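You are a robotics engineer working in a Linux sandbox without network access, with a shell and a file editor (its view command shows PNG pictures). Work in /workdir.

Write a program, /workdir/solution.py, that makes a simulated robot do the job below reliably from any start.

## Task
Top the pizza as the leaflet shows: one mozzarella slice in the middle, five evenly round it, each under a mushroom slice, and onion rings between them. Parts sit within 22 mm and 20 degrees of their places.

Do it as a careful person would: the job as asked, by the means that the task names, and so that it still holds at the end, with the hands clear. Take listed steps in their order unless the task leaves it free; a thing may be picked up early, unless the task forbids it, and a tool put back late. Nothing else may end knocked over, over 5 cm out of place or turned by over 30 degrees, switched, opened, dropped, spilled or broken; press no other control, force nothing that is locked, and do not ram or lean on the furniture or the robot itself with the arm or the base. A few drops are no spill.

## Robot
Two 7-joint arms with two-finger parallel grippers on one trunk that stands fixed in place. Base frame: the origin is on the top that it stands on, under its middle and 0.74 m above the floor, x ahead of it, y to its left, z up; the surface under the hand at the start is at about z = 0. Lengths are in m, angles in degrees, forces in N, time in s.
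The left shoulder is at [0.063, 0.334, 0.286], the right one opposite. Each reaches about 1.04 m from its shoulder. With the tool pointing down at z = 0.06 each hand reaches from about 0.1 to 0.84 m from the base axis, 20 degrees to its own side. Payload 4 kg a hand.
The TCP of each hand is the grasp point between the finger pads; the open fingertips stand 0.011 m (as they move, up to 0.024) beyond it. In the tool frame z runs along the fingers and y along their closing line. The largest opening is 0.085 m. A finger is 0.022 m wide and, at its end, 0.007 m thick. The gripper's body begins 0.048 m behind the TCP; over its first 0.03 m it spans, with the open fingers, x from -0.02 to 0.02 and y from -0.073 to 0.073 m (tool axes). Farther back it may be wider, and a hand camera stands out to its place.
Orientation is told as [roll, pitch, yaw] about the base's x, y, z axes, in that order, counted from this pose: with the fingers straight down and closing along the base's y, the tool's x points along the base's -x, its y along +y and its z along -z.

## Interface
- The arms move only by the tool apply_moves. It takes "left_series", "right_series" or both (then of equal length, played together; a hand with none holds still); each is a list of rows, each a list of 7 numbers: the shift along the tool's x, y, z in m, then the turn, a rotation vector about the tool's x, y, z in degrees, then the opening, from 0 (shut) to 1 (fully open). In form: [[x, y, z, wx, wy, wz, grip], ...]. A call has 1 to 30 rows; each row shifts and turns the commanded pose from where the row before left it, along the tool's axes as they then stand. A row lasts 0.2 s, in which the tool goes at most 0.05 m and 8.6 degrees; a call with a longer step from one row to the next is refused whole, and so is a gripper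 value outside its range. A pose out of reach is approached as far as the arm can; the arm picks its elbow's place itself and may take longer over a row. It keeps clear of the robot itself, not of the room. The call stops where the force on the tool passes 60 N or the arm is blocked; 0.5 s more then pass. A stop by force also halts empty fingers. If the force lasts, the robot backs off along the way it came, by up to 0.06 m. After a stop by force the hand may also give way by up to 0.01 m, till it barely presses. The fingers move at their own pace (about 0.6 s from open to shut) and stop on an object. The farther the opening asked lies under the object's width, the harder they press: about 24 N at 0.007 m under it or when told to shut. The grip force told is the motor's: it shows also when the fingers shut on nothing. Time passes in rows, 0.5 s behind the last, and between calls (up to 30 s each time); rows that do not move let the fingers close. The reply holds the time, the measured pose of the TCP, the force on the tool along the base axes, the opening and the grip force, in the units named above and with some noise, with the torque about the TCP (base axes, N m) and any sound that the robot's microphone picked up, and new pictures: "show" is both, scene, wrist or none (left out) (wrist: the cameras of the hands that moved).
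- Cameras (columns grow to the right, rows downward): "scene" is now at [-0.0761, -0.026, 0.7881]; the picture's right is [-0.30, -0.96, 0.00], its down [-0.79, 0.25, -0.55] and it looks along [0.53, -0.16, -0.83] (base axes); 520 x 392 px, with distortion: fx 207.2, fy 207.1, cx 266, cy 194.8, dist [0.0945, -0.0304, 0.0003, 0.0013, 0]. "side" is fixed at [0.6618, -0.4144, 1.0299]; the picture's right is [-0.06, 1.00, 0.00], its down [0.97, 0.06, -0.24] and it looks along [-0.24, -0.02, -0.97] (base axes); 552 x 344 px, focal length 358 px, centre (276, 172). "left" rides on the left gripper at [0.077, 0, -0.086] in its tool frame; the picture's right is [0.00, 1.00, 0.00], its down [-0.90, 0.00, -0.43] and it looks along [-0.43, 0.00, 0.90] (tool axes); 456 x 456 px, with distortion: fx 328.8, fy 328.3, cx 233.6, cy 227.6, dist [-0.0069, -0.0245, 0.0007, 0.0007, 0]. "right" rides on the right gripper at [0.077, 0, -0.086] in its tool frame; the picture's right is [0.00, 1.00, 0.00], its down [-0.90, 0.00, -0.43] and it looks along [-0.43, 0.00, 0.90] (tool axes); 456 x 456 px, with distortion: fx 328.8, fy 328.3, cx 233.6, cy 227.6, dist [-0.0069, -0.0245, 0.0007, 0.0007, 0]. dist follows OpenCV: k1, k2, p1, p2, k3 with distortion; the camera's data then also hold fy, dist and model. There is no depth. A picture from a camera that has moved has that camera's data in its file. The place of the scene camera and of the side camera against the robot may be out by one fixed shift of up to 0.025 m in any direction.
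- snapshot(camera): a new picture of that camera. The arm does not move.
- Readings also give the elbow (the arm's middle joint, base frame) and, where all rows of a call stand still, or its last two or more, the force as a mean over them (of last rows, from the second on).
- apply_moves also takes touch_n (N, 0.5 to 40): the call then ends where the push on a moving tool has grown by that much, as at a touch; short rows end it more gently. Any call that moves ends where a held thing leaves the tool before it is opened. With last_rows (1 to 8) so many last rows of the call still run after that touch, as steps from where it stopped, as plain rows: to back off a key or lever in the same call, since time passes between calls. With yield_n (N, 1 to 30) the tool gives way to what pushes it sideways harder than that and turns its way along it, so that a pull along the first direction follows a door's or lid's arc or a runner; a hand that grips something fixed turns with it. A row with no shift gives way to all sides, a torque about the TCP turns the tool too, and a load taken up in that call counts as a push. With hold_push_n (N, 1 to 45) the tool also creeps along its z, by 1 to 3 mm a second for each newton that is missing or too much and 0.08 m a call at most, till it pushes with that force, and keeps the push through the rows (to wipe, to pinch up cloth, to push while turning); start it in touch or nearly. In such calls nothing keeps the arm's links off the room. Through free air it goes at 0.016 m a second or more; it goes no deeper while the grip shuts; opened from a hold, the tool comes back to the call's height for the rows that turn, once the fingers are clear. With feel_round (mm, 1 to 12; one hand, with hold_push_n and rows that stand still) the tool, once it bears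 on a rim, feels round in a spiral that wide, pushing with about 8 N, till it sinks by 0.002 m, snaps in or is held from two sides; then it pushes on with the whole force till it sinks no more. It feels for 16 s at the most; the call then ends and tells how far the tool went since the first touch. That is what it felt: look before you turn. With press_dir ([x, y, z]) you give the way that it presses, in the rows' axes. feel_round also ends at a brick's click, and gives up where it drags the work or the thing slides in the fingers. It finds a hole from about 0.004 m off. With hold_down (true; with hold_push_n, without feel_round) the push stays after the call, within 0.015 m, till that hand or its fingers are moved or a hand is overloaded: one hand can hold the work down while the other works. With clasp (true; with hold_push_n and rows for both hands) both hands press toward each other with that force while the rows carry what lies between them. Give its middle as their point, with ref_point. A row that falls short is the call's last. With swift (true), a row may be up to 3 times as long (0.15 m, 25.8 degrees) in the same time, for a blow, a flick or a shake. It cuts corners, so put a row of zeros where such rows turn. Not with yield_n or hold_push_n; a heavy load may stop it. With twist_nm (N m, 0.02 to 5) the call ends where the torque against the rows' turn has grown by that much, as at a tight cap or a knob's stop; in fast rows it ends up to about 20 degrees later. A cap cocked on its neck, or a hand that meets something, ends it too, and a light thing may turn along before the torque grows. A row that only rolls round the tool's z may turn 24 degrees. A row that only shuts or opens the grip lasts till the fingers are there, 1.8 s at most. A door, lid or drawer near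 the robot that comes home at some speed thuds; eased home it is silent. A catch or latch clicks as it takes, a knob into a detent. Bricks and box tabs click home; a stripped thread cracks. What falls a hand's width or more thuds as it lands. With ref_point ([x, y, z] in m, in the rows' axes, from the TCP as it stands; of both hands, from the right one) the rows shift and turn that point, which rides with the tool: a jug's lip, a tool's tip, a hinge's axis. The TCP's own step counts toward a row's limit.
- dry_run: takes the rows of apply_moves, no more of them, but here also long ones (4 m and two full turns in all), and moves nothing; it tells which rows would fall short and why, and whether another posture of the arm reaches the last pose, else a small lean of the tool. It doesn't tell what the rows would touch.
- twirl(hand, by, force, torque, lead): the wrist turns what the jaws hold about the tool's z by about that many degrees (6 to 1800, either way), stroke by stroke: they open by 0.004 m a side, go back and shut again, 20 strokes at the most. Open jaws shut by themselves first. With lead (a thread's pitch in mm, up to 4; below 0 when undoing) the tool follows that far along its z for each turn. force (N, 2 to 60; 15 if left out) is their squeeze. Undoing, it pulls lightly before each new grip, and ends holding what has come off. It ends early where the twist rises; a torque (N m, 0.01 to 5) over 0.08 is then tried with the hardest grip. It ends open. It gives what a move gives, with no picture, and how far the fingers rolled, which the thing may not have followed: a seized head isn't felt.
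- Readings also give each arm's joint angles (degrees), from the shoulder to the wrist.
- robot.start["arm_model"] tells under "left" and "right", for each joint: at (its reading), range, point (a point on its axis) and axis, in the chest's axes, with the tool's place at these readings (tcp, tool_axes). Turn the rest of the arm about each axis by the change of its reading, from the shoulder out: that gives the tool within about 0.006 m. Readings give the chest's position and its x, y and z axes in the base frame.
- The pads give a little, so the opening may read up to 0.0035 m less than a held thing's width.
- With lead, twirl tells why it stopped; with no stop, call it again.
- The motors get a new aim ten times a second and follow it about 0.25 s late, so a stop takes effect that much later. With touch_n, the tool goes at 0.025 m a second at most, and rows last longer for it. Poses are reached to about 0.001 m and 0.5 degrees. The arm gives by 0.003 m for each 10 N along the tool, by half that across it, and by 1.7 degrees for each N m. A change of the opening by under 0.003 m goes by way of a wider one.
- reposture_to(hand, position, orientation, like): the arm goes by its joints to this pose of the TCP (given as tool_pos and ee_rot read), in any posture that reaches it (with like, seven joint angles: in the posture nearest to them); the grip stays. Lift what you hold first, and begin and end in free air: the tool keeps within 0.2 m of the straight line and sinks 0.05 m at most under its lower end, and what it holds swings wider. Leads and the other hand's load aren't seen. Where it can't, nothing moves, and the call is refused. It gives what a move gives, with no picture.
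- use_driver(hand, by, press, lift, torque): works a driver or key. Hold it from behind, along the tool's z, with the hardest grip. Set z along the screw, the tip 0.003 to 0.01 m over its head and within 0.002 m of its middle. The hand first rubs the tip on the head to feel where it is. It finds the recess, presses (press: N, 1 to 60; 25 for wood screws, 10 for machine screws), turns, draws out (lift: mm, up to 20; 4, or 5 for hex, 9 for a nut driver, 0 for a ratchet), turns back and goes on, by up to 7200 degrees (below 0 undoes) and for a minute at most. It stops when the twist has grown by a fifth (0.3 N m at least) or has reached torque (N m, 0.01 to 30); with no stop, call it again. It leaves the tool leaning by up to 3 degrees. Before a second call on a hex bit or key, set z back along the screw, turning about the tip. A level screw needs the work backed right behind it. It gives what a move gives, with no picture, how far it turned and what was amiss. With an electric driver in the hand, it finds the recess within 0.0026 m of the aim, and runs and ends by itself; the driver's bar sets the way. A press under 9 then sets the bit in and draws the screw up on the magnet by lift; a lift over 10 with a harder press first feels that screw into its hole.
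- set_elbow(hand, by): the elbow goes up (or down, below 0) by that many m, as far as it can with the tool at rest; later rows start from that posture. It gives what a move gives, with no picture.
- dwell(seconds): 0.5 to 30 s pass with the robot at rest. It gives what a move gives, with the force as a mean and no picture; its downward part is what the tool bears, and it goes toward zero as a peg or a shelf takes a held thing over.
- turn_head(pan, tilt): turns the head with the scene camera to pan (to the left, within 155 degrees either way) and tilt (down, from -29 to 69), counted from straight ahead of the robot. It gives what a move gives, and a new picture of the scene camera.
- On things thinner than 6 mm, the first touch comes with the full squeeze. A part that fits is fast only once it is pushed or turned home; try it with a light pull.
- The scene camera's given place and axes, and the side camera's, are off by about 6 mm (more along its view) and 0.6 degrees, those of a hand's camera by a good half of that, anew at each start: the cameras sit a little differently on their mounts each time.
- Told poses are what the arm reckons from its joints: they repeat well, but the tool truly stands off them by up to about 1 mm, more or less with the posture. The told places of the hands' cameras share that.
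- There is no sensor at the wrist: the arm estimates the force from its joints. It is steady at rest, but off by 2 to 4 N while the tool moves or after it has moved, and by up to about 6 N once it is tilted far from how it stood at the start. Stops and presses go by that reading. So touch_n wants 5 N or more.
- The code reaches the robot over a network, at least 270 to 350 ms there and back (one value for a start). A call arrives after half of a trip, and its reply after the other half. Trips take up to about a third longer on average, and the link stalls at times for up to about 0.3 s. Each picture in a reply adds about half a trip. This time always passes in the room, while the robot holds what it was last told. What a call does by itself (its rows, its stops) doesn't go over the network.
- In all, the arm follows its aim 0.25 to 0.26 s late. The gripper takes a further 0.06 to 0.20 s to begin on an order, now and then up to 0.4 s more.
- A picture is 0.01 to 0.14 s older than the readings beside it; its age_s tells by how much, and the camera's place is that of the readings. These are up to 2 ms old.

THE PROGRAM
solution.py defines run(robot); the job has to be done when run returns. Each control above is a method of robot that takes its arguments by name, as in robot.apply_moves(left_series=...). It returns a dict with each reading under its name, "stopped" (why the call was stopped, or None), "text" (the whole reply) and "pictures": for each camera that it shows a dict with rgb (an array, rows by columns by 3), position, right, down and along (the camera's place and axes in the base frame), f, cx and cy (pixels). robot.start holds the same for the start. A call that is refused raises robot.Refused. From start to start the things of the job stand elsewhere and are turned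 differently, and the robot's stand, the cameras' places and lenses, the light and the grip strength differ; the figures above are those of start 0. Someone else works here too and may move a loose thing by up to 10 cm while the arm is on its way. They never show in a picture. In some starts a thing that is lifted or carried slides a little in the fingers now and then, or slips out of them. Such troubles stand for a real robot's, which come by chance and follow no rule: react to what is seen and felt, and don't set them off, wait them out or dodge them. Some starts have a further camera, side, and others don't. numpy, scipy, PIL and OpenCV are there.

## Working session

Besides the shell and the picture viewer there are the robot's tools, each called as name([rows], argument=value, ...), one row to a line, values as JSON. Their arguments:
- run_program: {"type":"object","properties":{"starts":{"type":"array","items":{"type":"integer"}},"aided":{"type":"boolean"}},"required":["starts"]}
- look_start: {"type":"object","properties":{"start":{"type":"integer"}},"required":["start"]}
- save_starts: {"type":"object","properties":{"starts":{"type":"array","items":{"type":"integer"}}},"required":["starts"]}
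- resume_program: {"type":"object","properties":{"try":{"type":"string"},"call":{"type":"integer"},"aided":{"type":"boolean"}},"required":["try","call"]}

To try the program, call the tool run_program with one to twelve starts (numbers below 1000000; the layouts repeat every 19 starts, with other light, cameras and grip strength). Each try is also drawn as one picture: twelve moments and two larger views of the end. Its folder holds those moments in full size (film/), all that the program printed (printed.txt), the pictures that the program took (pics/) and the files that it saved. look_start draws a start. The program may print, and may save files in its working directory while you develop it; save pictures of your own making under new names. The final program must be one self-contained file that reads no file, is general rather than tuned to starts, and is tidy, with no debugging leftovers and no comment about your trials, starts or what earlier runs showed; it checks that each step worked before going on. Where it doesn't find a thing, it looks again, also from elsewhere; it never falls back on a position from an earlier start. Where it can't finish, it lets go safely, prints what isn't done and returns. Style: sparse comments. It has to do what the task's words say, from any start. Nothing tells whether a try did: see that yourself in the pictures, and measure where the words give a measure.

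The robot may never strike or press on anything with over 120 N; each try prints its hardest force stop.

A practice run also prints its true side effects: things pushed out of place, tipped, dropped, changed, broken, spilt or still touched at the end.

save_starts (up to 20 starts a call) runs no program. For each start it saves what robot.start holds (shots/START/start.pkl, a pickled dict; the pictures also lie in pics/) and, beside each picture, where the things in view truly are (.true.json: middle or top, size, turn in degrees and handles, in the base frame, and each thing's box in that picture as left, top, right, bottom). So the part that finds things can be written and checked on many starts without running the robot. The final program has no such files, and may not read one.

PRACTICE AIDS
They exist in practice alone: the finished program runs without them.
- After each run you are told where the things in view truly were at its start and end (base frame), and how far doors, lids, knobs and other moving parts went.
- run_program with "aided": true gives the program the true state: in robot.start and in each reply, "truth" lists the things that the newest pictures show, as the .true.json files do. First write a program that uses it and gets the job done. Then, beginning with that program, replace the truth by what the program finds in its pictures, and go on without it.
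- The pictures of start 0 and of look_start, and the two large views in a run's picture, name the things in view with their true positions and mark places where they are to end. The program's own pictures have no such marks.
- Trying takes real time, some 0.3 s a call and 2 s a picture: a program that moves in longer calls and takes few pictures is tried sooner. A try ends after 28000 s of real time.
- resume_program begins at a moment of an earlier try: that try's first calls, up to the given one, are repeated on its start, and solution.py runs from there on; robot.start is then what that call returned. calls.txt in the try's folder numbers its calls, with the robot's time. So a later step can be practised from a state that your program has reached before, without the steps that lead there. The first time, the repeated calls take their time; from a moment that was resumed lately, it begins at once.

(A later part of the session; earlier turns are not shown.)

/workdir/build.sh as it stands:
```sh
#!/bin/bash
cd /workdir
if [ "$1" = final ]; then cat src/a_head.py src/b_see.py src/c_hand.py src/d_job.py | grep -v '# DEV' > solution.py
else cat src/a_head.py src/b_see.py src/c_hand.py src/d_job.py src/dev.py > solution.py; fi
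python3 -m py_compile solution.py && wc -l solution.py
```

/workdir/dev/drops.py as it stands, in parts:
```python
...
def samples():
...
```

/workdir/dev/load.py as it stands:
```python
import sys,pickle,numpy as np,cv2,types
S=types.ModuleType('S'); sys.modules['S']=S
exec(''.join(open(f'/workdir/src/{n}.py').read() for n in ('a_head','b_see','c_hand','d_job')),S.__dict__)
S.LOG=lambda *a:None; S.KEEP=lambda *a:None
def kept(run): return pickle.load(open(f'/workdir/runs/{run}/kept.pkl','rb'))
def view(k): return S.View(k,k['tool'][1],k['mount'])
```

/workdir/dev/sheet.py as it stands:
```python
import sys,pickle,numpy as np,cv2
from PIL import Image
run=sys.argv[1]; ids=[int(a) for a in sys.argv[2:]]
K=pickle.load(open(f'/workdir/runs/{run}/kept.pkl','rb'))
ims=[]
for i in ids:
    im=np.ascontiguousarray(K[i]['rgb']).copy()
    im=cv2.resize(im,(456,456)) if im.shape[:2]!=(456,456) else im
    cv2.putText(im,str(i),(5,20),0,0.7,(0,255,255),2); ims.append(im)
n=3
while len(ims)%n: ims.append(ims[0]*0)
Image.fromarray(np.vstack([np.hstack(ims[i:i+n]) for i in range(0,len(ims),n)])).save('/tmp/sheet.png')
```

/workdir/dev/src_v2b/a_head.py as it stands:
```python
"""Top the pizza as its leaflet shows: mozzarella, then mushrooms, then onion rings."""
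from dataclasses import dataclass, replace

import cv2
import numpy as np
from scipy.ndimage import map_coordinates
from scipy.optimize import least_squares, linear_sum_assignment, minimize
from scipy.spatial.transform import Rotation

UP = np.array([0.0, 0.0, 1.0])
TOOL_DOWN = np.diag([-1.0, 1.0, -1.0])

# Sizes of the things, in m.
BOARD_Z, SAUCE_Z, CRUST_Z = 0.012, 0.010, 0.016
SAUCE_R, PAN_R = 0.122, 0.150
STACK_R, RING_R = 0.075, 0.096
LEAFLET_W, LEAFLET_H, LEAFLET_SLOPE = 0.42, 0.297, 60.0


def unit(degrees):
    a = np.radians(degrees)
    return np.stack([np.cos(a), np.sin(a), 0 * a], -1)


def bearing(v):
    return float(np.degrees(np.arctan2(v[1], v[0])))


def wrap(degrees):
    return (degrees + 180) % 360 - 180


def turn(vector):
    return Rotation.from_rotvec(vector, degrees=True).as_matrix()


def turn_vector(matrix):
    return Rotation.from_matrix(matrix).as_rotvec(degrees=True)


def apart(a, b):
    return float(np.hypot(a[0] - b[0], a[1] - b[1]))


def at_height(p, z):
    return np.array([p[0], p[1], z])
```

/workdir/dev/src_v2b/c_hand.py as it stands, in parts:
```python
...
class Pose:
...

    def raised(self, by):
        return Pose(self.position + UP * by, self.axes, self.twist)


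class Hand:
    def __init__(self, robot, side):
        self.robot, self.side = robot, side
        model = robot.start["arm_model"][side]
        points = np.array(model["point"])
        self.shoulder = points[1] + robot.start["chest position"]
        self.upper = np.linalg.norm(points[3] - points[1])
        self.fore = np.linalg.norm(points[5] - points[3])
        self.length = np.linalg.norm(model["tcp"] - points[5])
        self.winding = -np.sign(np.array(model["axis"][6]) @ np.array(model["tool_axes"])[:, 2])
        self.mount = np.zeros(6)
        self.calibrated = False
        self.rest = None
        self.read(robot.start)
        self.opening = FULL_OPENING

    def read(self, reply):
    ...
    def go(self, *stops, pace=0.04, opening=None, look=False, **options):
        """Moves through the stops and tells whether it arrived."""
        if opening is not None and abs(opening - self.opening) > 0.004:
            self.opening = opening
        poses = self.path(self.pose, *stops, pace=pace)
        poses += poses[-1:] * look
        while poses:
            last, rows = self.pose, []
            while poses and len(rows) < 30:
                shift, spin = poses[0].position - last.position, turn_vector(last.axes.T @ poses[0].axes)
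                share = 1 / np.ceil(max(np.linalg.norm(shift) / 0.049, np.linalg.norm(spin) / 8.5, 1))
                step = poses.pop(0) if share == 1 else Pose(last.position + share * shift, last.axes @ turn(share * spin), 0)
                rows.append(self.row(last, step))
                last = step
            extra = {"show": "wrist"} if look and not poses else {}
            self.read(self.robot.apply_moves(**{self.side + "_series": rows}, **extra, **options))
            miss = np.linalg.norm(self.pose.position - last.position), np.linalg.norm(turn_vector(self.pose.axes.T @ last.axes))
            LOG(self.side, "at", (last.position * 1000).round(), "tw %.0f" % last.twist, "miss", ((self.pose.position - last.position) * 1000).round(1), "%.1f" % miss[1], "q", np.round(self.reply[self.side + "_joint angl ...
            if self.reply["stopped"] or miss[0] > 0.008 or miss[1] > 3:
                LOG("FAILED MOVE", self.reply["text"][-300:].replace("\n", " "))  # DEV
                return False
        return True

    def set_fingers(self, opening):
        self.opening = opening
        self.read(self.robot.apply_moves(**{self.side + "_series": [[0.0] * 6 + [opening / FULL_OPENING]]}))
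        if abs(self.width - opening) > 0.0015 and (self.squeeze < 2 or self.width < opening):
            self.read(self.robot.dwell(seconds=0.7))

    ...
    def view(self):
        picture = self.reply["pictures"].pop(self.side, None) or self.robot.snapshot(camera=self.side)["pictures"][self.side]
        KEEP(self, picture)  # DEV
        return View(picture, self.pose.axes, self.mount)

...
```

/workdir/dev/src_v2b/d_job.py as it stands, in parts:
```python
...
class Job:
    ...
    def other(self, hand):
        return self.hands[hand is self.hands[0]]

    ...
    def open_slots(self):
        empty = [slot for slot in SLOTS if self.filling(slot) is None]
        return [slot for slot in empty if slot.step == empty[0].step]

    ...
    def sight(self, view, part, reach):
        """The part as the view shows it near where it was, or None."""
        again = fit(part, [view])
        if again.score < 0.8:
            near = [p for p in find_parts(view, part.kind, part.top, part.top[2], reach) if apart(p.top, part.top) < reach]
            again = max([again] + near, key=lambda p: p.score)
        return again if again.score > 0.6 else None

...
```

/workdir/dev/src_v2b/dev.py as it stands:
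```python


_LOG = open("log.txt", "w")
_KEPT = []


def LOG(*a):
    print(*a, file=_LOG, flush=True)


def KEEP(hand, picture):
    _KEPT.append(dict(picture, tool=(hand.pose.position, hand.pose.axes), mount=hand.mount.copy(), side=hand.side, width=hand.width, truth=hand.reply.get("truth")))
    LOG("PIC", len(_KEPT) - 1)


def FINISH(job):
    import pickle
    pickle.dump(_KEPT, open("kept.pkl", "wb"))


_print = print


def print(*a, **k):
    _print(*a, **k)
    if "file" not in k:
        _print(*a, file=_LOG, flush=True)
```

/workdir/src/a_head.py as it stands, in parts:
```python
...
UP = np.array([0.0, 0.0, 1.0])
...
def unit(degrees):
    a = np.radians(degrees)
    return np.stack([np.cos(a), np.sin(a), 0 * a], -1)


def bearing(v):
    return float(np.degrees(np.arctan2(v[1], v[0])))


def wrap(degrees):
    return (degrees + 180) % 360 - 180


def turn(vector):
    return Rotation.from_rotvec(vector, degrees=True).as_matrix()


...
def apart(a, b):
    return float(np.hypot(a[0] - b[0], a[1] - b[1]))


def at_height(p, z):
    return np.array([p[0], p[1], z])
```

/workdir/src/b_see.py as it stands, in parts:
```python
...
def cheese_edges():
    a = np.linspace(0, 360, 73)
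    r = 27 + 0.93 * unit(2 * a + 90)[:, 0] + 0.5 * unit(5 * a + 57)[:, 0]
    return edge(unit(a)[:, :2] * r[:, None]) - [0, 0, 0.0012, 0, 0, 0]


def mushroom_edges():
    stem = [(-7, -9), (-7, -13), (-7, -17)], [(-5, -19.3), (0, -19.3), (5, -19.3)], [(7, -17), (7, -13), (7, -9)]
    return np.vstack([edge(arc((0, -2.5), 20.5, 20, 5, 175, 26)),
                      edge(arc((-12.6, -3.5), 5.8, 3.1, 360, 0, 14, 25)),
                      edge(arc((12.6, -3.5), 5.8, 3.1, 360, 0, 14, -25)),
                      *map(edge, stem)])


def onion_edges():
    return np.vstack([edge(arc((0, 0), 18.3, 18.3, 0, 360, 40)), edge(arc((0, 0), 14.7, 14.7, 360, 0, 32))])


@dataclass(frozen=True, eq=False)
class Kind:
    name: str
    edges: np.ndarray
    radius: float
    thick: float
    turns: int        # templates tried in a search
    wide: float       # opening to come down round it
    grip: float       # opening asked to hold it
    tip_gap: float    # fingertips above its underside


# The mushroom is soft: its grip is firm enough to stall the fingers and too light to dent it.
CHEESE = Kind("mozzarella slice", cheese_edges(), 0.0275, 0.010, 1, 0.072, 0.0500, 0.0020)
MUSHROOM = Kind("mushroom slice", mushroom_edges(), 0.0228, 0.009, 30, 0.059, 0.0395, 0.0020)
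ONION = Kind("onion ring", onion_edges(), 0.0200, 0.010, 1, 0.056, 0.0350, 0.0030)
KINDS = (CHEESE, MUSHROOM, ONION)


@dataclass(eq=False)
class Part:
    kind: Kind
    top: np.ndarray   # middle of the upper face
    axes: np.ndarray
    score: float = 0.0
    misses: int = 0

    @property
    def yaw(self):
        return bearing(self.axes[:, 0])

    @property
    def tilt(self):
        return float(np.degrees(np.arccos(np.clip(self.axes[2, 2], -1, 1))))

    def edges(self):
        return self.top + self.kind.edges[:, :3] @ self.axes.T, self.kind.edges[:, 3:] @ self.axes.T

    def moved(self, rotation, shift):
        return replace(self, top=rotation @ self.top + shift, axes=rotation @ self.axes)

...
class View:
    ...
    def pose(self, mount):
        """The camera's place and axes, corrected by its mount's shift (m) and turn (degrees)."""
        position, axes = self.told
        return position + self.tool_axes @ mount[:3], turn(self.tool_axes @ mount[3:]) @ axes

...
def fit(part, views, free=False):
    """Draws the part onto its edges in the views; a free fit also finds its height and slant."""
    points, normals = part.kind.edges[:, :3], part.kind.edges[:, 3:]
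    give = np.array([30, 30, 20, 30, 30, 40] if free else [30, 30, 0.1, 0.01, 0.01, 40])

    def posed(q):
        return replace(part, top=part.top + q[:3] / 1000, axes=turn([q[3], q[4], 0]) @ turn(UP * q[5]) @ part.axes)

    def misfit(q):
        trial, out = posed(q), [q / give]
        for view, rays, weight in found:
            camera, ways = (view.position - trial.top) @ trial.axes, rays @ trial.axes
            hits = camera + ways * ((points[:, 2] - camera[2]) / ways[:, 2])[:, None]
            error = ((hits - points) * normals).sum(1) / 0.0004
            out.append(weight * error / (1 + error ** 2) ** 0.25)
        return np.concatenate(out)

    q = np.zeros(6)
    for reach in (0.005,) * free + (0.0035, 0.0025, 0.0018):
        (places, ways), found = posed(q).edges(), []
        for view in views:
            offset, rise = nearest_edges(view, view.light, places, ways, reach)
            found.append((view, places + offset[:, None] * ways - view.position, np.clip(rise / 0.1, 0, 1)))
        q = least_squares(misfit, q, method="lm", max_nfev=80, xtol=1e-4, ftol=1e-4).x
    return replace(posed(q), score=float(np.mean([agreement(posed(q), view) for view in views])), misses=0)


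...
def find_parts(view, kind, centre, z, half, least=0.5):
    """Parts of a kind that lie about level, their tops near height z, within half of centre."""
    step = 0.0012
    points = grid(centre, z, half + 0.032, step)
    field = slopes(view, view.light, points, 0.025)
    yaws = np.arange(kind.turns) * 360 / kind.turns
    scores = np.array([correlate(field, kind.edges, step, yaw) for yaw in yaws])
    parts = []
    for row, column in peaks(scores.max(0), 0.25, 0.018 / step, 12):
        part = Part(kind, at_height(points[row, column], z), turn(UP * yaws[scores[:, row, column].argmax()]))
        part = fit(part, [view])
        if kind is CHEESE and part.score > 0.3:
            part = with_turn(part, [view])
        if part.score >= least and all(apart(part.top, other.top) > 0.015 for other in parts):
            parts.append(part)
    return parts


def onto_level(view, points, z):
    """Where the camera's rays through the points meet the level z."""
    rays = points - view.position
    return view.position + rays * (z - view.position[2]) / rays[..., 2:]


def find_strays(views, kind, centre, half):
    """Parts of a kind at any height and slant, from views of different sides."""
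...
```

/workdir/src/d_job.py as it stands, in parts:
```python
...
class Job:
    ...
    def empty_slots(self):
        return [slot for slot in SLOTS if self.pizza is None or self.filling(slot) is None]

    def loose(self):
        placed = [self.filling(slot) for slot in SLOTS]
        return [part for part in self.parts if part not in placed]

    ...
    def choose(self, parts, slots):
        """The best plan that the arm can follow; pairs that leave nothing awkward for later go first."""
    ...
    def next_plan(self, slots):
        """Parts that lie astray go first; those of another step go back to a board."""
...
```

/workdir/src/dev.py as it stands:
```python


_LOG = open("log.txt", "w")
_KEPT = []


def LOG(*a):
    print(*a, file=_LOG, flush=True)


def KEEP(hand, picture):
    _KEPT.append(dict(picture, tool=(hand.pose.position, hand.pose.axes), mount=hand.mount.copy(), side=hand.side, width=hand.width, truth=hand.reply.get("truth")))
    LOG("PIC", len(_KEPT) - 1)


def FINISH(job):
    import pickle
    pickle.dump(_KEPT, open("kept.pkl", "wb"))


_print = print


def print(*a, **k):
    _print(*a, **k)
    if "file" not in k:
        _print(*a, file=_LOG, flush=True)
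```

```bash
            stops = self.carry_stops(hand, pose, pose, self.held)[1:]
            if np.linalg.norm(stops[0].position - hand.pose.position) < 0.012:
                return pose
        return None

    def release(self, hand, pose):
        """Sets the held part down and tells whether it was still in the fingers."""
        kind = self.held.kind
        if hand.holds(kind):
            hand.lower(pose.raised(0.010), pose)
        LOG("   set", hand.width, hand.squeeze)  # DEV
        landed, part = hand.holds(kind), in_base(self.held, hand.pose)
        hand.set_fingers(kind.width(self.plan.angle) + 0.008)
        self.held = None
        if landed:
            self.parts.append(Part(kind, at_height(part.top, self.usual_height(part)), turn(UP * part.yaw)))
        return landed

    def put_back(self):
        hand, origin = self.plan.hand, self.plan.pick
        if hand.holds(self.held.kind):
            hand.go(*self.carry_stops(hand, hand.pose, origin, self.held), pace=0.03)
        there = apart(hand.pose.position, origin.position) < 0.02
        return self.release(hand, origin if there else hand.pose.raised(BOARD_Z - in_base(self.held, hand.pose).lowest))

    def place(self, plan):
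        hand, kind = plan.hand, plan.part.kind
        pose = self.carry(plan)
        if pose is None and hand.holds(kind):
            print("A %s could not be taken to its place; putting it back." % kind.name)
            self.misgrips.append((plan.part.top, plan.pick.axes[:, 1]))
        if self.put_back() if pose is None else self.release(hand, pose):
            self.tries[plan.slot] += pose is not None
            return
        print("A %s slipped out of the fingers; looking for it." % kind.name)
        back = plan.pick.position - hand.pose.position
        self.hunt(kind, hand.pose.position + back * min(1.0, 0.05 / (np.linalg.norm(back) + 1e-6)), lost=1)

    # ------------------------------------------------------------ the whole

    def prepare(self):
        self.find_workplace()
        for hand in self.hands:
            hand.rest = self.choose_rest(hand)
        for hand in self.hands:
            hand.lift_elbow()
            self.park(hand)
        if CHEESE in self.boards:
            self.survey(self.boards[CHEESE])
        rough = self.pizza
        self.check_pizza()
        if apart(rough, self.pizza) < 0.04:
            self.scene_error = self.pizza - rough
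            self.leaflet.foot = self.leaflet.foot + self.scene_error
            self.boards = {kind: spot + self.scene_error for kind, spot in self.boards.items()}

    def work(self):
        self.prepare()
        looks = picks = 0
        while self.empty_slots():
            if picks >= 3 * len(SLOTS):
                raise Stuck("too many tries")
            empty = self.empty_slots()
            plan = self.next_plan([slot for slot in empty if slot.step == empty[0].step])
            if plan is None:
                self.search(empty[0].kind, looks)
                looks += 1
            elif not plan.hand.calibrated and plan.hand.calibrations < 2:
                plan.hand.calibrations += 1
                spots = [self.boards.get(plan.part.kind, plan.part.top), self.pizza]
                self.survey(spots[plan.hand.calibrations - 1], [plan.hand])
            else:
                LOG("PLAN", plan.hand.side, plan.part.kind.name, (plan.part.top * 1000).round(), "tilt %.0f" % plan.part.tilt, "angle", plan.angle, "slot", plan.slot.step, plan.slot.angle, "twist %.0f %.0f" % (plan.pick.twist, plan.place.twist), "lean %.1f %.1f" % (np.linalg.norm(lean_and_yaw(plan.pick.axes)[0]), np.linalg.norm(lean_and_yaw(plan.place.axes)[0])), "cost %.1f" % plan.cost)  # DEV
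                picks += 1
                if self.pick(plan):
                    looks = 0
                    self.place(plan)
                    self.check_pizza()
                else:
                    self.hunt(plan.part.kind, plan.part.top)
                plan.hand.lift_elbow()

    def finish(self):
        if self.held is not None:
            self.put_back()
        if self.hand is not None:
            self.park(self.hand)
        missing = Counter(slot.kind.name for slot in self.empty_slots())
        for name, count in missing.items():
            print("Not done: %d x %s not in place." % (count, name))
        if not missing:
            print("The pizza is topped.")


def run(robot):
    job = Job(robot)
    try:
        job.work()
    except (Stuck, robot.Refused) as reason:
        print("Stopping:", reason)
    finally:  # DEV
        FINISH(job)  # DEV
    job.finish()
E
python3 - <<'E'
p='/workdir/src/b_see.py'; s=open(p).read()
a='''    def sample(self, image, points):'''
s=s.replace(a,'''    def shows(self, part):
        """Whether the part's place is in a hand's picture, clear of its fingers."""
        _, rows, inside = self.project(part.top + part.kind.radius * unit(np.arange(0.0, 360, 90)))
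        return inside.all() and rows.max() < 0.6 * len(self.light)

'''+a,1); open(p,'w').write(s)
E
./build.sh && cat dev/test_plan.py
```

```text
FAILED MOVE 681] left joints allow a turn about the tool's z of: [210.0, -270.0] chest position: [-0.0, 0.0, 0.2857] chest axes: [[1.0, 0.0, 0.0], [0.0, 1.0, 0.0], [0.0, 0.0, 1.0]] head pan, tilt: [6.
FAILED MOVE ] right joints allow a turn about the tool's z of: [240.0, -270.0] chest position: [0.0, 0.0, 0.2857] chest axes: [[1.0, 0.0, 0.0], [0.0, 1.0, 0.0], [0.0, 0.0, 1.0]] head pan, tilt: [-16.5
FAILED MOVE 679] left joints allow a turn about the tool's z of: [260.0, -230.0] chest position: [-0.0, 0.0, 0.2857] chest axes: [[1.0, 0.0, 0.0], [0.0, 1.0, 0.0], [0.0, 0.0, 1.0]] head pan, tilt: [6.
1352 solution.py
import pickle,json,time,sys,os
os.chdir('/tmp')
exec(open('/workdir/solution.py').read())
class Fake:
    class Refused(Exception): pass
    def __init__(s,d): s.start=d
    def dry_run(s,**k): return {'text':'ok'}
for s in map(int,sys.argv[1:]):
    d=pickle.load(open(f'/workdir/shots/{s}/start.pkl','rb'))
    T=json.load(open(f'/workdir/shots/{s}/pics/000_scene.true.json'))['things']
    on=[np.array(t['centre']) for t in T if t['name'].startswith('onion')]
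    T.append(dict(name='onion ring',centre=on[3]+on[1]-on[0],yaw=0))
    j=Job(Fake(d));t0=time.time();j.find_workplace()
    e=at_height(T[0]['centre']-j.pizza,0);j.pizza=j.pizza+e;j.leaflet.foot+=e
    for h in j.hands: h.rest=j.choose_rest(h)
    print(s,'tw',[round(h.pose.twist) for h in j.hands],'rest',[h.rest.position.round(2).tolist() for h in j.hands],'boards',[(b+e)[:2].round(2).tolist() for b in j.boards.values()][:2])
    for h in j.hands: h.pose=h.rest
    j.parts=[Part(k,at_height(t['centre'],BOARD_Z+k.thick),turn(UP*t['yaw'])) for k in KINDS for t in T if t['name']==k.name]
    def use(h):
        if j.hand and j.hand is not h: j.hand.pose=j.hand.rest
        j.hand=h
    j.use=use;out=[]
    while j.open_slots():
        sl=j.open_slots();p=j.choose(j.loose(sl[0].kind),sl)
        if p is None: out.append('NONE');break
        out.append('%s%.0f(%.0f,%.0f)'%(p.hand.side[0],p.cost,np.linalg.norm(lean_and_yaw(p.pick.axes)[0]),np.linalg.norm(lean_and_yaw(p.place.axes)[0])))
        if sl[0].kind is ONION: out[-1]+='a%.0f'%wrap(bearing(p.place.axes[:,1])-j.phase-p.slot.angle)
        j.parts.remove(p.part);j.parts.append(j.target(p.slot));p.hand.pose=p.place.raised(0.15)
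    print('   ',' '.join(out).replace('(0,0)',''),'%.0fs'%(time.time()-t0))Traceback (most recent call last):
  File "<stdin>", line 7, in <module>
ValueError: substring not found
```

```bash
cd /workdir && wc -l src/*.py && grep -n "^class \|^# ---" src/a_head.py src/b_see.py && head -5 src/a_head.py
```

```text
   49 src/a_head.py
  354 src/b_see.py
  222 src/c_hand.py
  700 src/d_job.py
   27 src/dev.py
   56 src/x_drops.py
 1408 total
src/b_see.py:1:# ---------------------------------------------------------------- shapes
src/b_see.py:34:class Kind:
src/b_see.py:53:class Part:
src/b_see.py:75:# ---------------------------------------------------------------- pictures
src/b_see.py:77:class View:
src/b_see.py:311:class Leaflet:
"""Top the pizza as its leaflet shows: mozzarella, then mushrooms, then onion rings."""
from collections import Counter
from dataclasses import dataclass, replace

import cv2
```

```bash
cd /workdir && cat > dev/ed.py <<'E'
def sub(path, a, b):
    path='/workdir/src/'+path+'.py'; s=open(path).read(); assert s.count(a)==1,(path,s.count(a),a); open(path,'w').write(s.replace(a,b))
def between(path, a, b, new):
    path='/workdir/src/'+path+'.py'; s=open(path).read(); i=s.index(a); j=s.index(b,i); open(path,'w').write(s[:i]+new+s[j:])
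E
python3 - <<'E'
import sys; sys.path.insert(0,'dev')
from ed import *
between('b_see','@dataclass(frozen=True, eq=False)','# ---------------------------------------------------------------- pictures','''@dataclass(frozen=True, eq=False)
class Kind:
    name: str
    edges: np.ndarray
    radius: float
    thick: float
    shorter: float    # by how much it is smaller along its y than along its x
    turns: int        # templates tried in a search
    spare: float      # opening over its width, to come down round it
    pinch: float      # opening under its width, to hold it
    tip_gap: float    # fingertips above its underside

    def width(self, angle):
        return 2 * self.radius - self.shorter * abs(unit(angle)[0])


# The mushroom is soft: its pinch is firm enough to stall the fingers and too light to dent it.
CHEESE = Kind("mozzarella slice", cheese_edges(), 0.0275, 0.010, 0.0, 1, 0.0170, 0.0050, 0.002)
MUSHROOM = Kind("mushroom slice", mushroom_edges(), 0.0228, 0.009, 0.006, 30, 0.0134, 0.0061, 0.002)
ONION = Kind("onion ring", onion_edges(), 0.0200, 0.010, 0.0, 1, 0.0160, 0.0050, 0.003)
KINDS = (CHEESE, MUSHROOM, ONION)


@dataclass(eq=False)
class Part:
    kind: Kind
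    top: np.ndarray   # middle of the upper face
    axes: np.ndarray
    score: float = 0.0
    measured: bool = False  # its height and slant were seen, not assumed

    @property
    def yaw(self):
        return bearing(self.axes[:, 0])

    @property
    def tilt(self):
        return float(np.degrees(np.arccos(np.clip(self.axes[2, 2], -1, 1))))

    @property
    def highest(self):
        return self.top[2] + self.kind.radius * np.hypot(*self.axes[:2, 2])

    @property
    def lowest(self):
        return 2 * self.top[2] - self.highest - self.kind.thick * self.axes[2, 2]

    def covers(self, other):
        return self.top[2] > other.top[2] + 0.003 and apart(self.top, other.top) < self.kind.radius + other.kind.radius - 0.004

    def edges(self):
        return self.top + self.kind.edges[:, :3] @ self.axes.T, self.kind.edges[:, 3:] @ self.axes.T

    def moved(self, rotation, shift):
        return replace(self, top=rotation @ self.top + shift, axes=rotation @ self.axes)


''')
sub('b_see',', misses=0)',')')
sub('b_see','''        parts.append(part)
    return distinct(parts)


def distinct(parts):
    kept = []
''','''        parts.append(replace(part, measured=True))
    kept = []
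''')
sub('b_see','''def onto_level(view, points, z):''','''def sight(view, part, reach):
    """The best match of a part near where it was."""
    matches = [fit(part, [view])]
    if matches[0].score < 0.8 and part.tilt < 3:
        matches += [new for new in find_parts(view, part.kind, part.top, part.top[2], reach) if apart(new.top, part.top) < reach]
    return max(matches, key=lambda match: match.score)


def still_there(part, views):
    again = fit(part, views)
    return again.score > 0.6 and apart(again.top, part.top) < 0.005


def onto_level(view, points, z):''')
sub('c_hand','''    def raised(self, by):
        return Pose(self.position + UP * by, self.axes, self.twist)
''','''    def raised(self, by, way=UP):
        return Pose(self.position + way * by, self.axes, self.twist)
''')
sub('c_hand','''        self.calibrated = False
''','''        self.calibrated = False
        self.calibrations = 0
''')
sub('c_hand','''    def set_fingers(self, opening):''','''    def lower(self, *stops):
        """Goes down gently through the stops and tells by how much a touch ended it short."""
        if self.go(*stops, pace=0.003, touch_n=8):
            return 0.0
        return float(np.linalg.norm(self.pose.position - stops[-1].position))

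    def set_fingers(self, opening):''')
sub('c_hand','''self.reply["text"][-300:].replace("\\n", " "))''','''self.reply["stopped"], miss, self.reply[self.side + "_force"])''')
p='dev/test_plan.py'; s=open(p).read()
s=s.replace('''    while j.open_slots():
        sl=j.open_slots();p=j.choose(j.loose(sl[0].kind),sl)''','''    while j.empty_slots():
        sl=j.empty_slots();sl=[x for x in sl if x.step==sl[0].step];p=j.next_plan(sl)''').replace("        j.parts.remove(p.part)","        if sl[0].kind is MUSHROOM and p.angle%180==0: out[-1]+='L'\n        j.parts.remove(p.part)")
open(p,'w').write(s)
E
./build.sh && (python3 dev/test_plan.py 0 1 2 3 4 5 6 7 8 9 > /tmp/a.txt & python3 dev/test_plan.py 10 11 12 13 14 15 16 17 18 > /tmp/b.txt; wait; cat /tmp/a.txt /tmp/b.txt | grep -v "tw \[" )
```

```text
1383 solution.py
    r3 r1 r1 r2 r2(2,2) r3(4,4) r0 r1 r1 r1 r2 r2a0 r4a-180 r4a-180 r5(1,1)a-0 r7(5,5)a-180 8s
    l3 l1 l1 l2 l4(6,6) l5(6,6) l0 l1 l1 l1 l2 l2a0 l3a0 l4a-180 r4a0 r2a-180 9s
    l3 l1 l1 l2 r4 r5 r0 r0 r1 l3 l2 l2a-0 l3a0 l4a180 r4a-0 r2a-180 8s
    r3 r1 r2 r2 r3(3,3) l4 r3 r0 r0 r1 r1 r2a0 r2a-180 r2a-180 r2a0 r3a-180 7s
    r3 r1 r1 r2 r4(4,4) r5(8,8) r0 r0 r0 r1 r1 r2a0 r2a-180 r2a-180 r3a0 r3a-180 7s
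    r3 r1 r1 r2 r2 r2 r0 r0 r0 r1 r1 r2a-180 r2a0 r3a-180 r3a-180 r3a0 6s
    l3 l1 l1 l2 l4(7,7) l5(9,9) l0 l1 l1 l1 l2 l2a0 l4a-180 l4a0 r4a0 r2a-180 8s
    l3 l1 l1 l2 l4(6,6) l6(9,9) l0 l1 l1 l1 l2 l2a0 l4a180 l4a-0 r4a0 r2a180 7s
    l3 l1 l1 l2 l4(6,6) l5(7,7) l0 l1 l1 l1 l2 l2a0 l3a0 l4a180 r4a0 r2a-180 9s
    r3 r1 r1 r2 r4(6,6) r7(11,11) r0 r0 r0 r1 r1 r2a0 r2a-180 r2a180 r2a0 r2a-180 5s
    r3 r1 r2 r2 r2 r4 r0 r0 r0 r1 r1 r2a0 r2a180 r2a0 r2a-180 r3a0 8s
    r3 r1 r1 r1 r2 r2 r0 r0 r0 r1 r1 r2a0 r2a-180 r3a-180 r4a0 r4a-180 7s
    l3 l1 l1 l2 l3(3,3) l4(4,4) l0 l1 l1 l2 l3 l2a-180 l4a0 l4a0 r4a0 r2a180 10s
    r3 r2 r2 r3(0,6) r8(15,15) r9(5,5) r0 r0 r1 r1 r1(0,5) r2a0 r2a-180 r3(0,3)a180 r3a0 r4(0,7)a0 7s
    r3 r1 r2 r2 r3(4,4) l4 r3 r0 r0 r1 r1 r2a-0 r2a180 r2a-180 r3a-0 r3a-180 8s
    l3 l1 l1 l2 l4(6,6) r7 r0 r0 r1 l3 l2 l2a0 l3a0 l4a-180 r4a0 r2a-180 9s
    l3 l1 l1 l2 r4 r5 r0 r1(2,2) r1 l3 l3 l2a-180 l3a0 l4a0 r4a0 r2a-180 8s
    l3 l1 l1 l2 l4(5,5) l4(6,6) l0 l1 l1 l1 l3 l2a0 l4a0 l4a180 r4a-0 r2a-180 8s
    l3 l1 l2 l2(1,1) l2 l4(4,4) l0 l1 l1 l1 l2 l2a0 l3a-0 l4a180 r4a-0 r2a-180 6s
```

```bash
cd /workdir && cat dev/check.py | head -50
```

```text
"""usage: check.py  < pasted lines   or check.py RUN (reads runs/RUN/printed.txt if it holds the truth)"""
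```

run_program(starts=[9,12], aided=true)

```text
start 9: the program ran to its end; ended at 481 s after 196 calls; force stops 0; side effects: none; picture: runs/014_start9/film.png
truly, at the start (base frame, m): pizza base middle [0.382, -0.283, 0.008], turned -45.0 degrees; mozzarella slice middle [0.094, -0.125, 0.017], turned 159.0 degrees; mozzarella slice middle [0.161, -0.182, 0.017], turned -134.0 degrees; mozzarella slice middle [0.152, -0.056, 0.017], turned -67.0 degrees; mozzarella slice middle [0.219, -0.113, 0.017], turned 0.0 degrees; mozzarella slice middle [0.211, 0.012, 0.017], turned 67.0 degrees; mozzarella slice middle [0.278, -0.045, 0.017], turned 134.0 degrees; mushroom slice middle [0.456, -0.509, 0.017], turned 155.0 degrees; mushroom slice middle [0.503, -0.557, 0.017], turned -138.0 degrees; mushroom slice middle [0.551, -0.605, 0.017], turned -71.0 degrees; mushroom slice middle [0.506, -0.459, 0.017], turned -4.0 degrees; mushroom slice middle [0.555, -0.507, 0.017], turned 63.0 degrees; onion ring middle [0.557, -0.407, 0.017], turned 155.0 degrees; onion ring middle [0.605, -0.455, 0.017], turned -138.0 degrees; onion ring middle [0.653, -0.503, 0.017], turned -71.0 degrees; onion ring middle [0.608, -0.356, 0.017], turned -4.0 degrees
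truly, at the end (base frame, m): pizza base middle [0.382, -0.283, 0.008], turned -45.0 degrees; mozzarella slice middle [0.37, -0.356, 0.015], turned -49.0 degrees; mozzarella slice middle [0.347, -0.217, 0.015], turned -42.0 degrees; mozzarella slice middle [0.435, -0.229, 0.015], turned -45.0 degrees; mozzarella slice middle [0.383, -0.283, 0.015], turned -48.0 degrees; mozzarella slice middle [0.308, -0.293, 0.015], turned -49.0 degrees; mozzarella slice middle [0.447, -0.317, 0.015], turned -50.0 degrees; mushroom slice middle [0.371, -0.356, 0.024], turned 171.0 degrees; mushroom slice middle [0.449, -0.317, 0.024], turned -117.0 degrees; mushroom slice middle [0.435, -0.23, 0.024], turned -45.0 degrees; mushroom slice middle [0.348, -0.216, 0.024], turned 27.0 degrees; mushroom slice middle [0.309, -0.296, 0.024], turned 99.0 degrees; onion ring middle [0.398, -0.189, 0.015], turned 171.0 degrees; onion ring middle [0.298, -0.238, 0.015], turned -89.0 degrees; onion ring middle [0.427, -0.37, 0.015], turned -57.0 degrees; onion ring middle [0.477, -0.268, 0.015], turned 5.0 degrees
The pizza is topped.

start 12: the program ran to its end; ended at 492 s after 212 calls; force stops 0; side effects: none; picture: runs/014_start12/film.png
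truly, at the start (base frame, m): pizza base middle [0.36, 0.021, 0.008], turned -90.0 degrees; mozzarella slice middle [0.284, 0.358, 0.017], turned 108.0 degrees; mozzarella slice middle [0.281, 0.27, 0.017], turned 175.0 degrees; mozzarella slice middle [0.374, 0.355, 0.017], turned -118.0 degrees; mozzarella slice middle [0.371, 0.267, 0.017], turned -51.0 degrees; mozzarella slice middle [0.464, 0.352, 0.017], turned 16.0 degrees; mozzarella slice middle [0.461, 0.264, 0.017], turned 83.0 degrees; mushroom slice middle [0.258, -0.204, 0.017], turned 113.0 degrees; mushroom slice middle [0.26, -0.272, 0.017], turned 180.0 degrees; mushroom slice middle [0.263, -0.34, 0.017], turned -113.0 degrees; mushroom slice middle [0.329, -0.202, 0.017], turned -46.0 degrees; mushroom slice middle [0.332, -0.27, 0.017], turned 21.0 degrees; onion ring middle [0.401, -0.198, 0.017], turned 113.0 degrees; onion ring middle [0.404, -0.266, 0.017], turned 180.0 degrees; onion ring middle [0.407, -0.334, 0.017], turned -113.0 degrees; onion ring middle [0.473, -0.195, 0.017], turned -46.0 degrees
truly, at the end (base frame, m): pizza base middle [0.36, 0.021, 0.008], turned -90.0 degrees; mozzarella slice middle [0.299, -0.024, 0.015], turned 126.0 degrees; mozzarella slice middle [0.383, 0.092, 0.015], turned -89.0 degrees; mozzarella slice middle [0.436, 0.022, 0.015], turned -93.0 degrees; mozzarella slice middle [0.361, 0.022, 0.015], turned -87.0 degrees; mozzarella slice middle [0.3, 0.065, 0.015], turned -85.0 degrees; mozzarella slice middle [0.383, -0.05, 0.015], turned -93.0 degrees; mushroom slice middle [0.302, -0.022, 0.024], turned 126.0 degrees; mushroom slice middle [0.383, -0.052, 0.024], turned -162.0 degrees; mushroom slice middle [0.436, 0.021, 0.024], turned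 -90.0 degrees; mushroom slice middle [0.385, 0.094, 0.024], turned -18.0 degrees; mushroom slice middle [0.301, 0.064, 0.024], turned 54.0 degrees; onion ring middle [0.439, 0.076, 0.015], turned 134.0 degrees; onion ring middle [0.264, 0.02, 0.015], turned 178.0 degrees; onion ring middle [0.44, -0.034, 0.015], turned -77.0 degrees; onion ring middle [0.332, -0.071, 0.015], turned -35.0 degrees
A mozzarella slice was not found as expected; looking again.
The pizza is topped.
```

```bash
cd /workdir && cat > dev/check.py <<'E'
"""check.py RUN... : end state from the last truth of an aided run"""
import sys,os,glob; sys.path.insert(0,'/workdir/dev')
from load import *
def judge(T):
    P=[t for t in T if 'pizza' in t['name']][0]; c=np.array(P['centre']); ph=P['yaw']+90; out=[]; ok=True
    for kind in S.KINDS:
        e=[];y=[];tl=[]; slots=[s for s in S.SLOTS if s.kind is kind]; used=set()
        for t in T:
            if t['name']!=kind.name: continue
            s=min(slots,key=lambda s:S.apart(c+s.radius*S.unit(ph+s.angle),t['centre'])); used.add(s)
            e.append(S.apart(c+s.radius*S.unit(ph+s.angle),t['centre'])*1000); y.append(abs(S.wrap(t['yaw']-ph-s.yaw))); tl.append(max(t.get('tilt',0),0))
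            if abs(t['centre'][2]-s.support-kind.thick/2)>.004: ok=False; out.append('Z!')
        if not e: out.append(kind.name[:4]+' none'); ok=False; continue
        ok&=max(e)<22 and len(used)>=(4 if kind is S.ONION else len(slots)) and max(tl)<20 and (kind is not S.MUSHROOM or max(y)<20)
        out.append('%s %d: %.0fmm%s tilt %.0f'%(kind.name[:4],len(used),max(e),'' if kind is S.ONION else ' yaw %.0f'%max(y),max(tl)))
    return ('OK  ' if ok else 'BAD ')+' | '.join(out)
if __name__=='__main__':
    for a in sys.argv[1:]:
        for r in sorted(glob.glob('/workdir/runs/'+a+'*')):
            try: k=kept(os.path.basename(r))[-1]
            except Exception as e: print(r,e); continue
            print(os.path.basename(r),judge(k['truth'] if isinstance(k['truth'],list) else k['truth']['things']))
E
python3 dev/check.py 014; grep -v "^left at\|^right at\|^dry run\|^PIC" runs/014_start12/log.txt | cut -c1-220 | head -60; grep -c FAILED runs/014*/log.txt; grep -h "calibration" runs/014*/log.txt
```

```text
014_start12 OK  mozz 6: 1mm yaw 144 tilt 0 | mush 5: 3mm yaw 0 tilt 0 | onio 4: 3mm tilt 0
014_start9 OK  mozz 6: 2mm yaw 5 tilt 0 | mush 5: 2mm yaw 0 tilt 0 | onio 4: 2mm tilt 0
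elbow [ -1  16 -33  86   9  81 147] sw 12 2.2
elbow [-58  20  14  61  -5  99   4] sw 5 13.9
elbow [  2  19 -11  94   4  67 167] sw 5 17.0
elbow [-27  21  40  63 -14 100  13] sw 19 27.8
   mozzarella slice [(281, 270, 22, 179, 0.94), (376, 356, 22, -123, 0.95), (372, 266, 22, -49, 0.94), (284, 359, 22, 106, 0.95), (466, 352, 22, 3, 0.77), (463, 263, 22, 95, 0.73)]
   mushroom slice []
   onion ring []
calibration [-2.06 -0.25  5.47  0.04  0.    0.01] 10 rms 0.05
   mozzarella slice [(281, 271, 22, 175, 0.95), (285, 359, 22, 107, 0.95), (374, 356, 22, -115, 0.96), (371, 268, 22, -55, 0.95), (464, 352, 22, 12, 0.76), (461, 264, 22, 87, 0.72)]
   mushroom slice []
   onion ring []
pizza [360.5  21.2  10. ] share 0.99
   mozzarella slice []
   mushroom slice []
   onion ring []
PLAN left mozzarella slice [371. 268.  22.] tilt 0 angle 225 slot 1 0 twist 3 1 lean 0.0 0.0 cost 0.0
   hover [-1.   0.1  0.1] 5.6 score 0.94
   grip 0.0537 6.3
   in hand [ 0.7 -0.5 -0.1] 92.3 score 0.65
   sauce edge 35 of 35
   set 0.0537 5.9
pizza [360.1  21.1  10. ] share 0.92
   mozzarella slice [(362, 21, 20, -86, 0.94)]
   mushroom slice []
   onion ring []
elbow [45 20 -1 93  0 67  0] sw 1 76.8
PLAN left mozzarella slice [464. 352.  22.] tilt 0 angle 195 slot 2 144 twist 25 -27 lean 0.0 0.0 cost 0.6
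   hover [-1.   0.4  0.1] 5.1 score 0.95
   grip 0.0531 6.3
   in hand [ 0.9 -0.3 -0. ] 33.7 score 0.53
   sauce edge 24 of 24
   set 0.0531 6.3
pizza [360.2  21.2  10. ] share 0.91
   mozzarella slice [(362, 22, 20, -91, 0.95), (300, 65, 20, -86, 0.94)]
   mushroom slice []
   onion ring []
PLAN left mozzarella slice [374. 356.  22.] tilt 0 angle 270 slot 2 0 twist -29 40 lean 0.0 0.0 cost 0.8
   hover [-1.   0.6  0.1] -5.4 score 0.95
   grip 0.0537 6.9
   in hand [ 0.4 -0.3 -0. ] 142.3 score 0.56
   sauce edge 41 of 41
   set 0.0537 7.6
pizza [360.3  21.4  10. ] share 0.89
   mozzarella slice [(362, 22, 20, -87, 0.93), (436, 22, 20, -95, 0.95), (300, 65, 20, -86, 0.92)]
   mushroom slice []
   onion ring []
PLAN left mozzarella slice [461. 264.  22.] tilt 0 angle 150 slot 2 288 twist 67 -70 lean 0.0 0.0 cost 1.8
   hover [-0.7 -0.1  0.1] -6.2 score 0.95
   grip 0.0531 6.2
   in hand [-0.2  0.1 -0. ] 6.3 score 0.75
   sauce edge 58 of 60
   set 0.0531 6.1
pizza [360.1  21.1  10. ] share 0.93
   mozzarella slice [(300, 65, 20, -83, 0.95), (361, 21, 20, -84, 0.95), (383, -50, 20, -91, 0.96), (436, 21, 20, -100, 0.95)]
   mushroom slice []
   onion ring []
PLAN left mozzarella slice [281. 271.  22.] tilt 0 angle 345 slot 2 72 twist -4 112 lean 3.0 3.0 cost 2.8
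   hover [-0.1 -0.2 -0. ] -0.6 score 0.20
A mozzarella slice was not found as expected; looking again.
INSPECT mozzarella slice [281. 271.  22.] [(284, 359, 21, 7, 0.95), (377, 265, 20, 8, 0.86)]
runs/014_start12/log.txt:0
runs/014_start9/log.txt:0
calibration [-2.06 -0.25  5.47  0.04  0.    0.01] 10 rms 0.05
calibration [-3.97 -2.37  3.01 -0.08  0.04  0.03] 15 rms 0.09
calibration [ 4.52  1.5   2.37  0.11 -0.15 -0.03] 15 rms 0.12
calibration [-2.64  0.64  2.7   0.08  0.04 -0.15] 15 rms 0.08
```

```bash
cd /workdir && grep -v "^left at\|^right at\|^dry run" runs/014_start12/log.txt | cut -c1-220 | grep -n -A22 "not found as" ; python3 dev/sheet.py 014_start12 0 1 2 17 18 19
```

```text
76:A mozzarella slice was not found as expected; looking again.
77-PIC 17
78-PIC 18
79-INSPECT mozzarella slice [281. 271.  22.] [(284, 359, 21, 7, 0.95), (377, 265, 20, 8, 0.86)]
80-   GONE [281. 271.  22.]
81-PLAN left mozzarella slice [377. 265.  20.] tilt 8 angle 225 slot 2 72 twist -125 -8 lean 8.0 0.0 cost 2.0
82-PIC 19
83-   hover [-0.2 -0.3  0. ] 10.5 score 0.95
84-   grip 0.0531 7.0
85-PIC 20
86-   in hand [-0.2 -0.2 -0. ] 1.3 score 0.66
87-   sauce edge 41 of 41
88-   set 0.0531 7.1
89-PIC 21
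90-pizza [360.3  21.2  10. ] share 0.91
91-   mozzarella slice [(362, 22, 20, -90, 0.94), (384, 92, 20, -88, 0.95), (301, 65, 20, -85, 0.94), (436, 21, 20, -95, 0.96), (383, -50, 20, -94, 0.95)]
92-   mushroom slice []
93-   onion ring []
94-elbow [ 65  21  27  94 -10  68  18] sw 11 180.5
95-elbow [-44  21  36  62 -13 100  11] sw 16 188.6
96-PIC 22
97-   mozzarella slice []
98-   mushroom slice []
```

View /tmp/sheet.png

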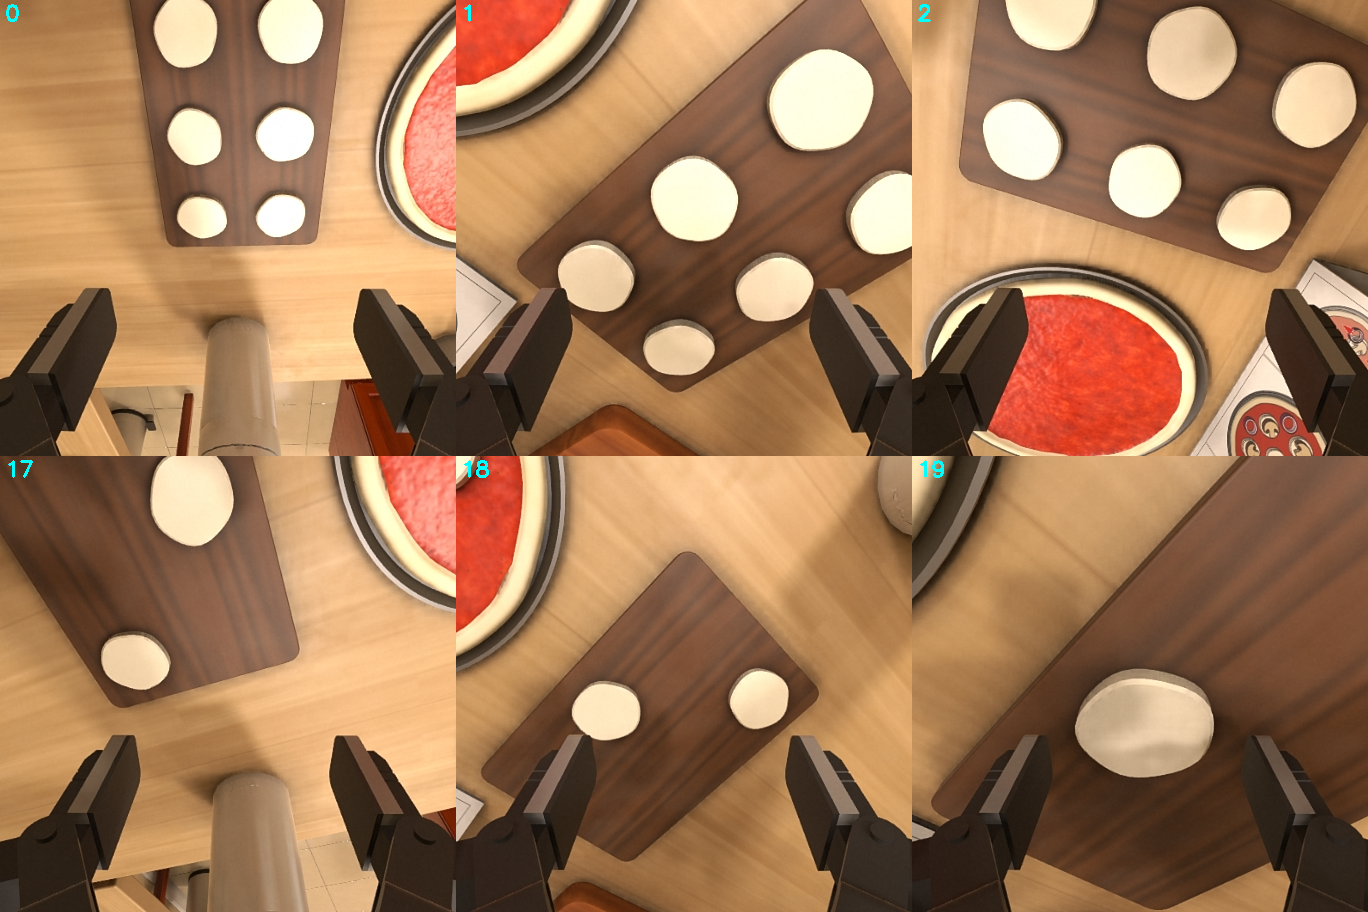

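```bash
cd /workdir && cat > dev/test_settle.py <<'E'
import sys,time; sys.path.insert(0,'/workdir/dev')
from drops import *
from multiprocessing import Pool
from dataclasses import replace
cv2.setNumThreads(1)
D=samples()
def one(n):
    d=D[n]; kind=[k for k in S.KINDS if k.name==d['kind']][0]; V=[view(k) for k in d['pics']]
    P=[p for p in S.find_strays(V,kind,d['aim'],.09) if p.score>.68]; out=[]
    T=[t for t in d['all'] if t['name']==d['kind']]
    for p in P:
        c=p.top-p.axes[:,2]*kind.thick/2
        m=min(T,key=lambda t:np.linalg.norm(c-t['centre'])) if T else None
        if not m or np.linalg.norm(c-m['centre'])>.008: continue
        z=min((kind.thick+s for s in (0,.010 if c[0] else 0,.012,.02)),key=lambda z:abs(z-p.top[2])) if m['tilt']>2 else m['centre'][2]+kind.thick/2
        l=S.fit(replace(p,top=S.at_height(p.top,z),axes=S.turn(S.UP*p.yaw)),V)
        out.append((kind.name[:4],m['tilt'],round(p.tilt),round(1000*(p.top[2]-z),1),round(p.score,2),round(l.score-p.score,2)))
    return out
if __name__=='__main__':
    with Pool(2) as p: R=sum(p.map(one,range(len(D))),[])
    for k in ('mozz','mush','onio'):
        F=np.array([r[2:] for r in R if r[0]==k and r[1]<=2]); print(k,len(F),'flat: tilt,dz,score,dscore'); print(np.percentile(F,[0,10,50,90,100],axis=0).round(2))
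        print(sorted(r[1:] for r in R if r[0]==k and 2<r[1]<22))
E
python3 dev/test_settle.py 2>&1 | sed 's/np.float64(\([^)]*\))/\1/g'
```

```text
mozz 13 flat: tilt,dz,score,dscore
[[ 1.00e+00 -5.90e+00  6.80e-01 -2.00e-01]
 [ 2.00e+00 -4.10e+00  7.40e-01 -7.00e-02]
 [ 4.00e+00 -2.10e+00  9.20e-01 -1.00e-02]
 [ 1.04e+01 -1.52e+00  9.40e-01 -0.00e+00]
 [ 1.10e+01  5.00e-01  9.40e-01  0.00e+00]]
[(7, 7, -3.1, 0.88, -0.08), (13, 12, 4.3, 0.93, -0.15), (19, 14, 3.4, 0.88, -0.08), (19, 18, 2.0, 0.86, -0.34), (20, 19, -1.7, 0.92, -0.1), (21, 23, 3.2, 0.83, -0.19)]
mush 4 flat: tilt,dz,score,dscore
[[ 6.   -1.5   0.71  0.  ]
 [ 6.3  -1.2   0.75  0.  ]
 [ 8.5  -0.15  0.86  0.  ]
 [10.7   0.83  0.91  0.04]
 [11.    1.1   0.92  0.05]]
[(6, 8, -2.3, 0.88, -0.03), (13, 10, 0.3, 0.9, -0.03), (14, 9, 4.8, 0.88, -0.18), (15, 17, -3.7, 0.91, -0.2), (16, 18, 3.3, 0.86, -0.08), (17, 13, 1.8, 0.92, -0.02), (19, 17, 4.7, 0.9, -0.31), (19, 18, 5.7, 0.88, -0.17), (20, 17, 2.8, 0.89, -0.23), (20, 17, 4.2, 0.85, -0.2), (20, 19, -3.9, 0.9, -0.3)]
onio 5 flat: tilt,dz,score,dscore
[[ 0.   -1.4   0.93 -0.02]
 [ 0.4  -0.96  0.93 -0.01]
 [ 1.    0.    0.94  0.  ]
 [ 8.    1.22  0.94  0.  ]
 [10.    1.5   0.94  0.  ]]
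[(11, 7, 0.9, 0.93, -0.03), (11, 8, 0.6, 0.94, -0.01), (11, 9, 1.5, 0.94, -0.02), (11, 10, 1.7, 0.93, -0.01), (15, 13, 4.2, 0.93, -0.11), (15, 14, 4.7, 0.93, -0.17), (15, 15, 4.1, 0.93, -0.14), (16, 15, -3.8, 0.92, -0.33), (16, 16, 0.6, 0.94, -0.21), (16, 16, 0.9, 0.94, -0.01), (17, 17, 3.6, 0.94, -0.15), (17, 19, 1.1, 0.92, -0.04)]
```

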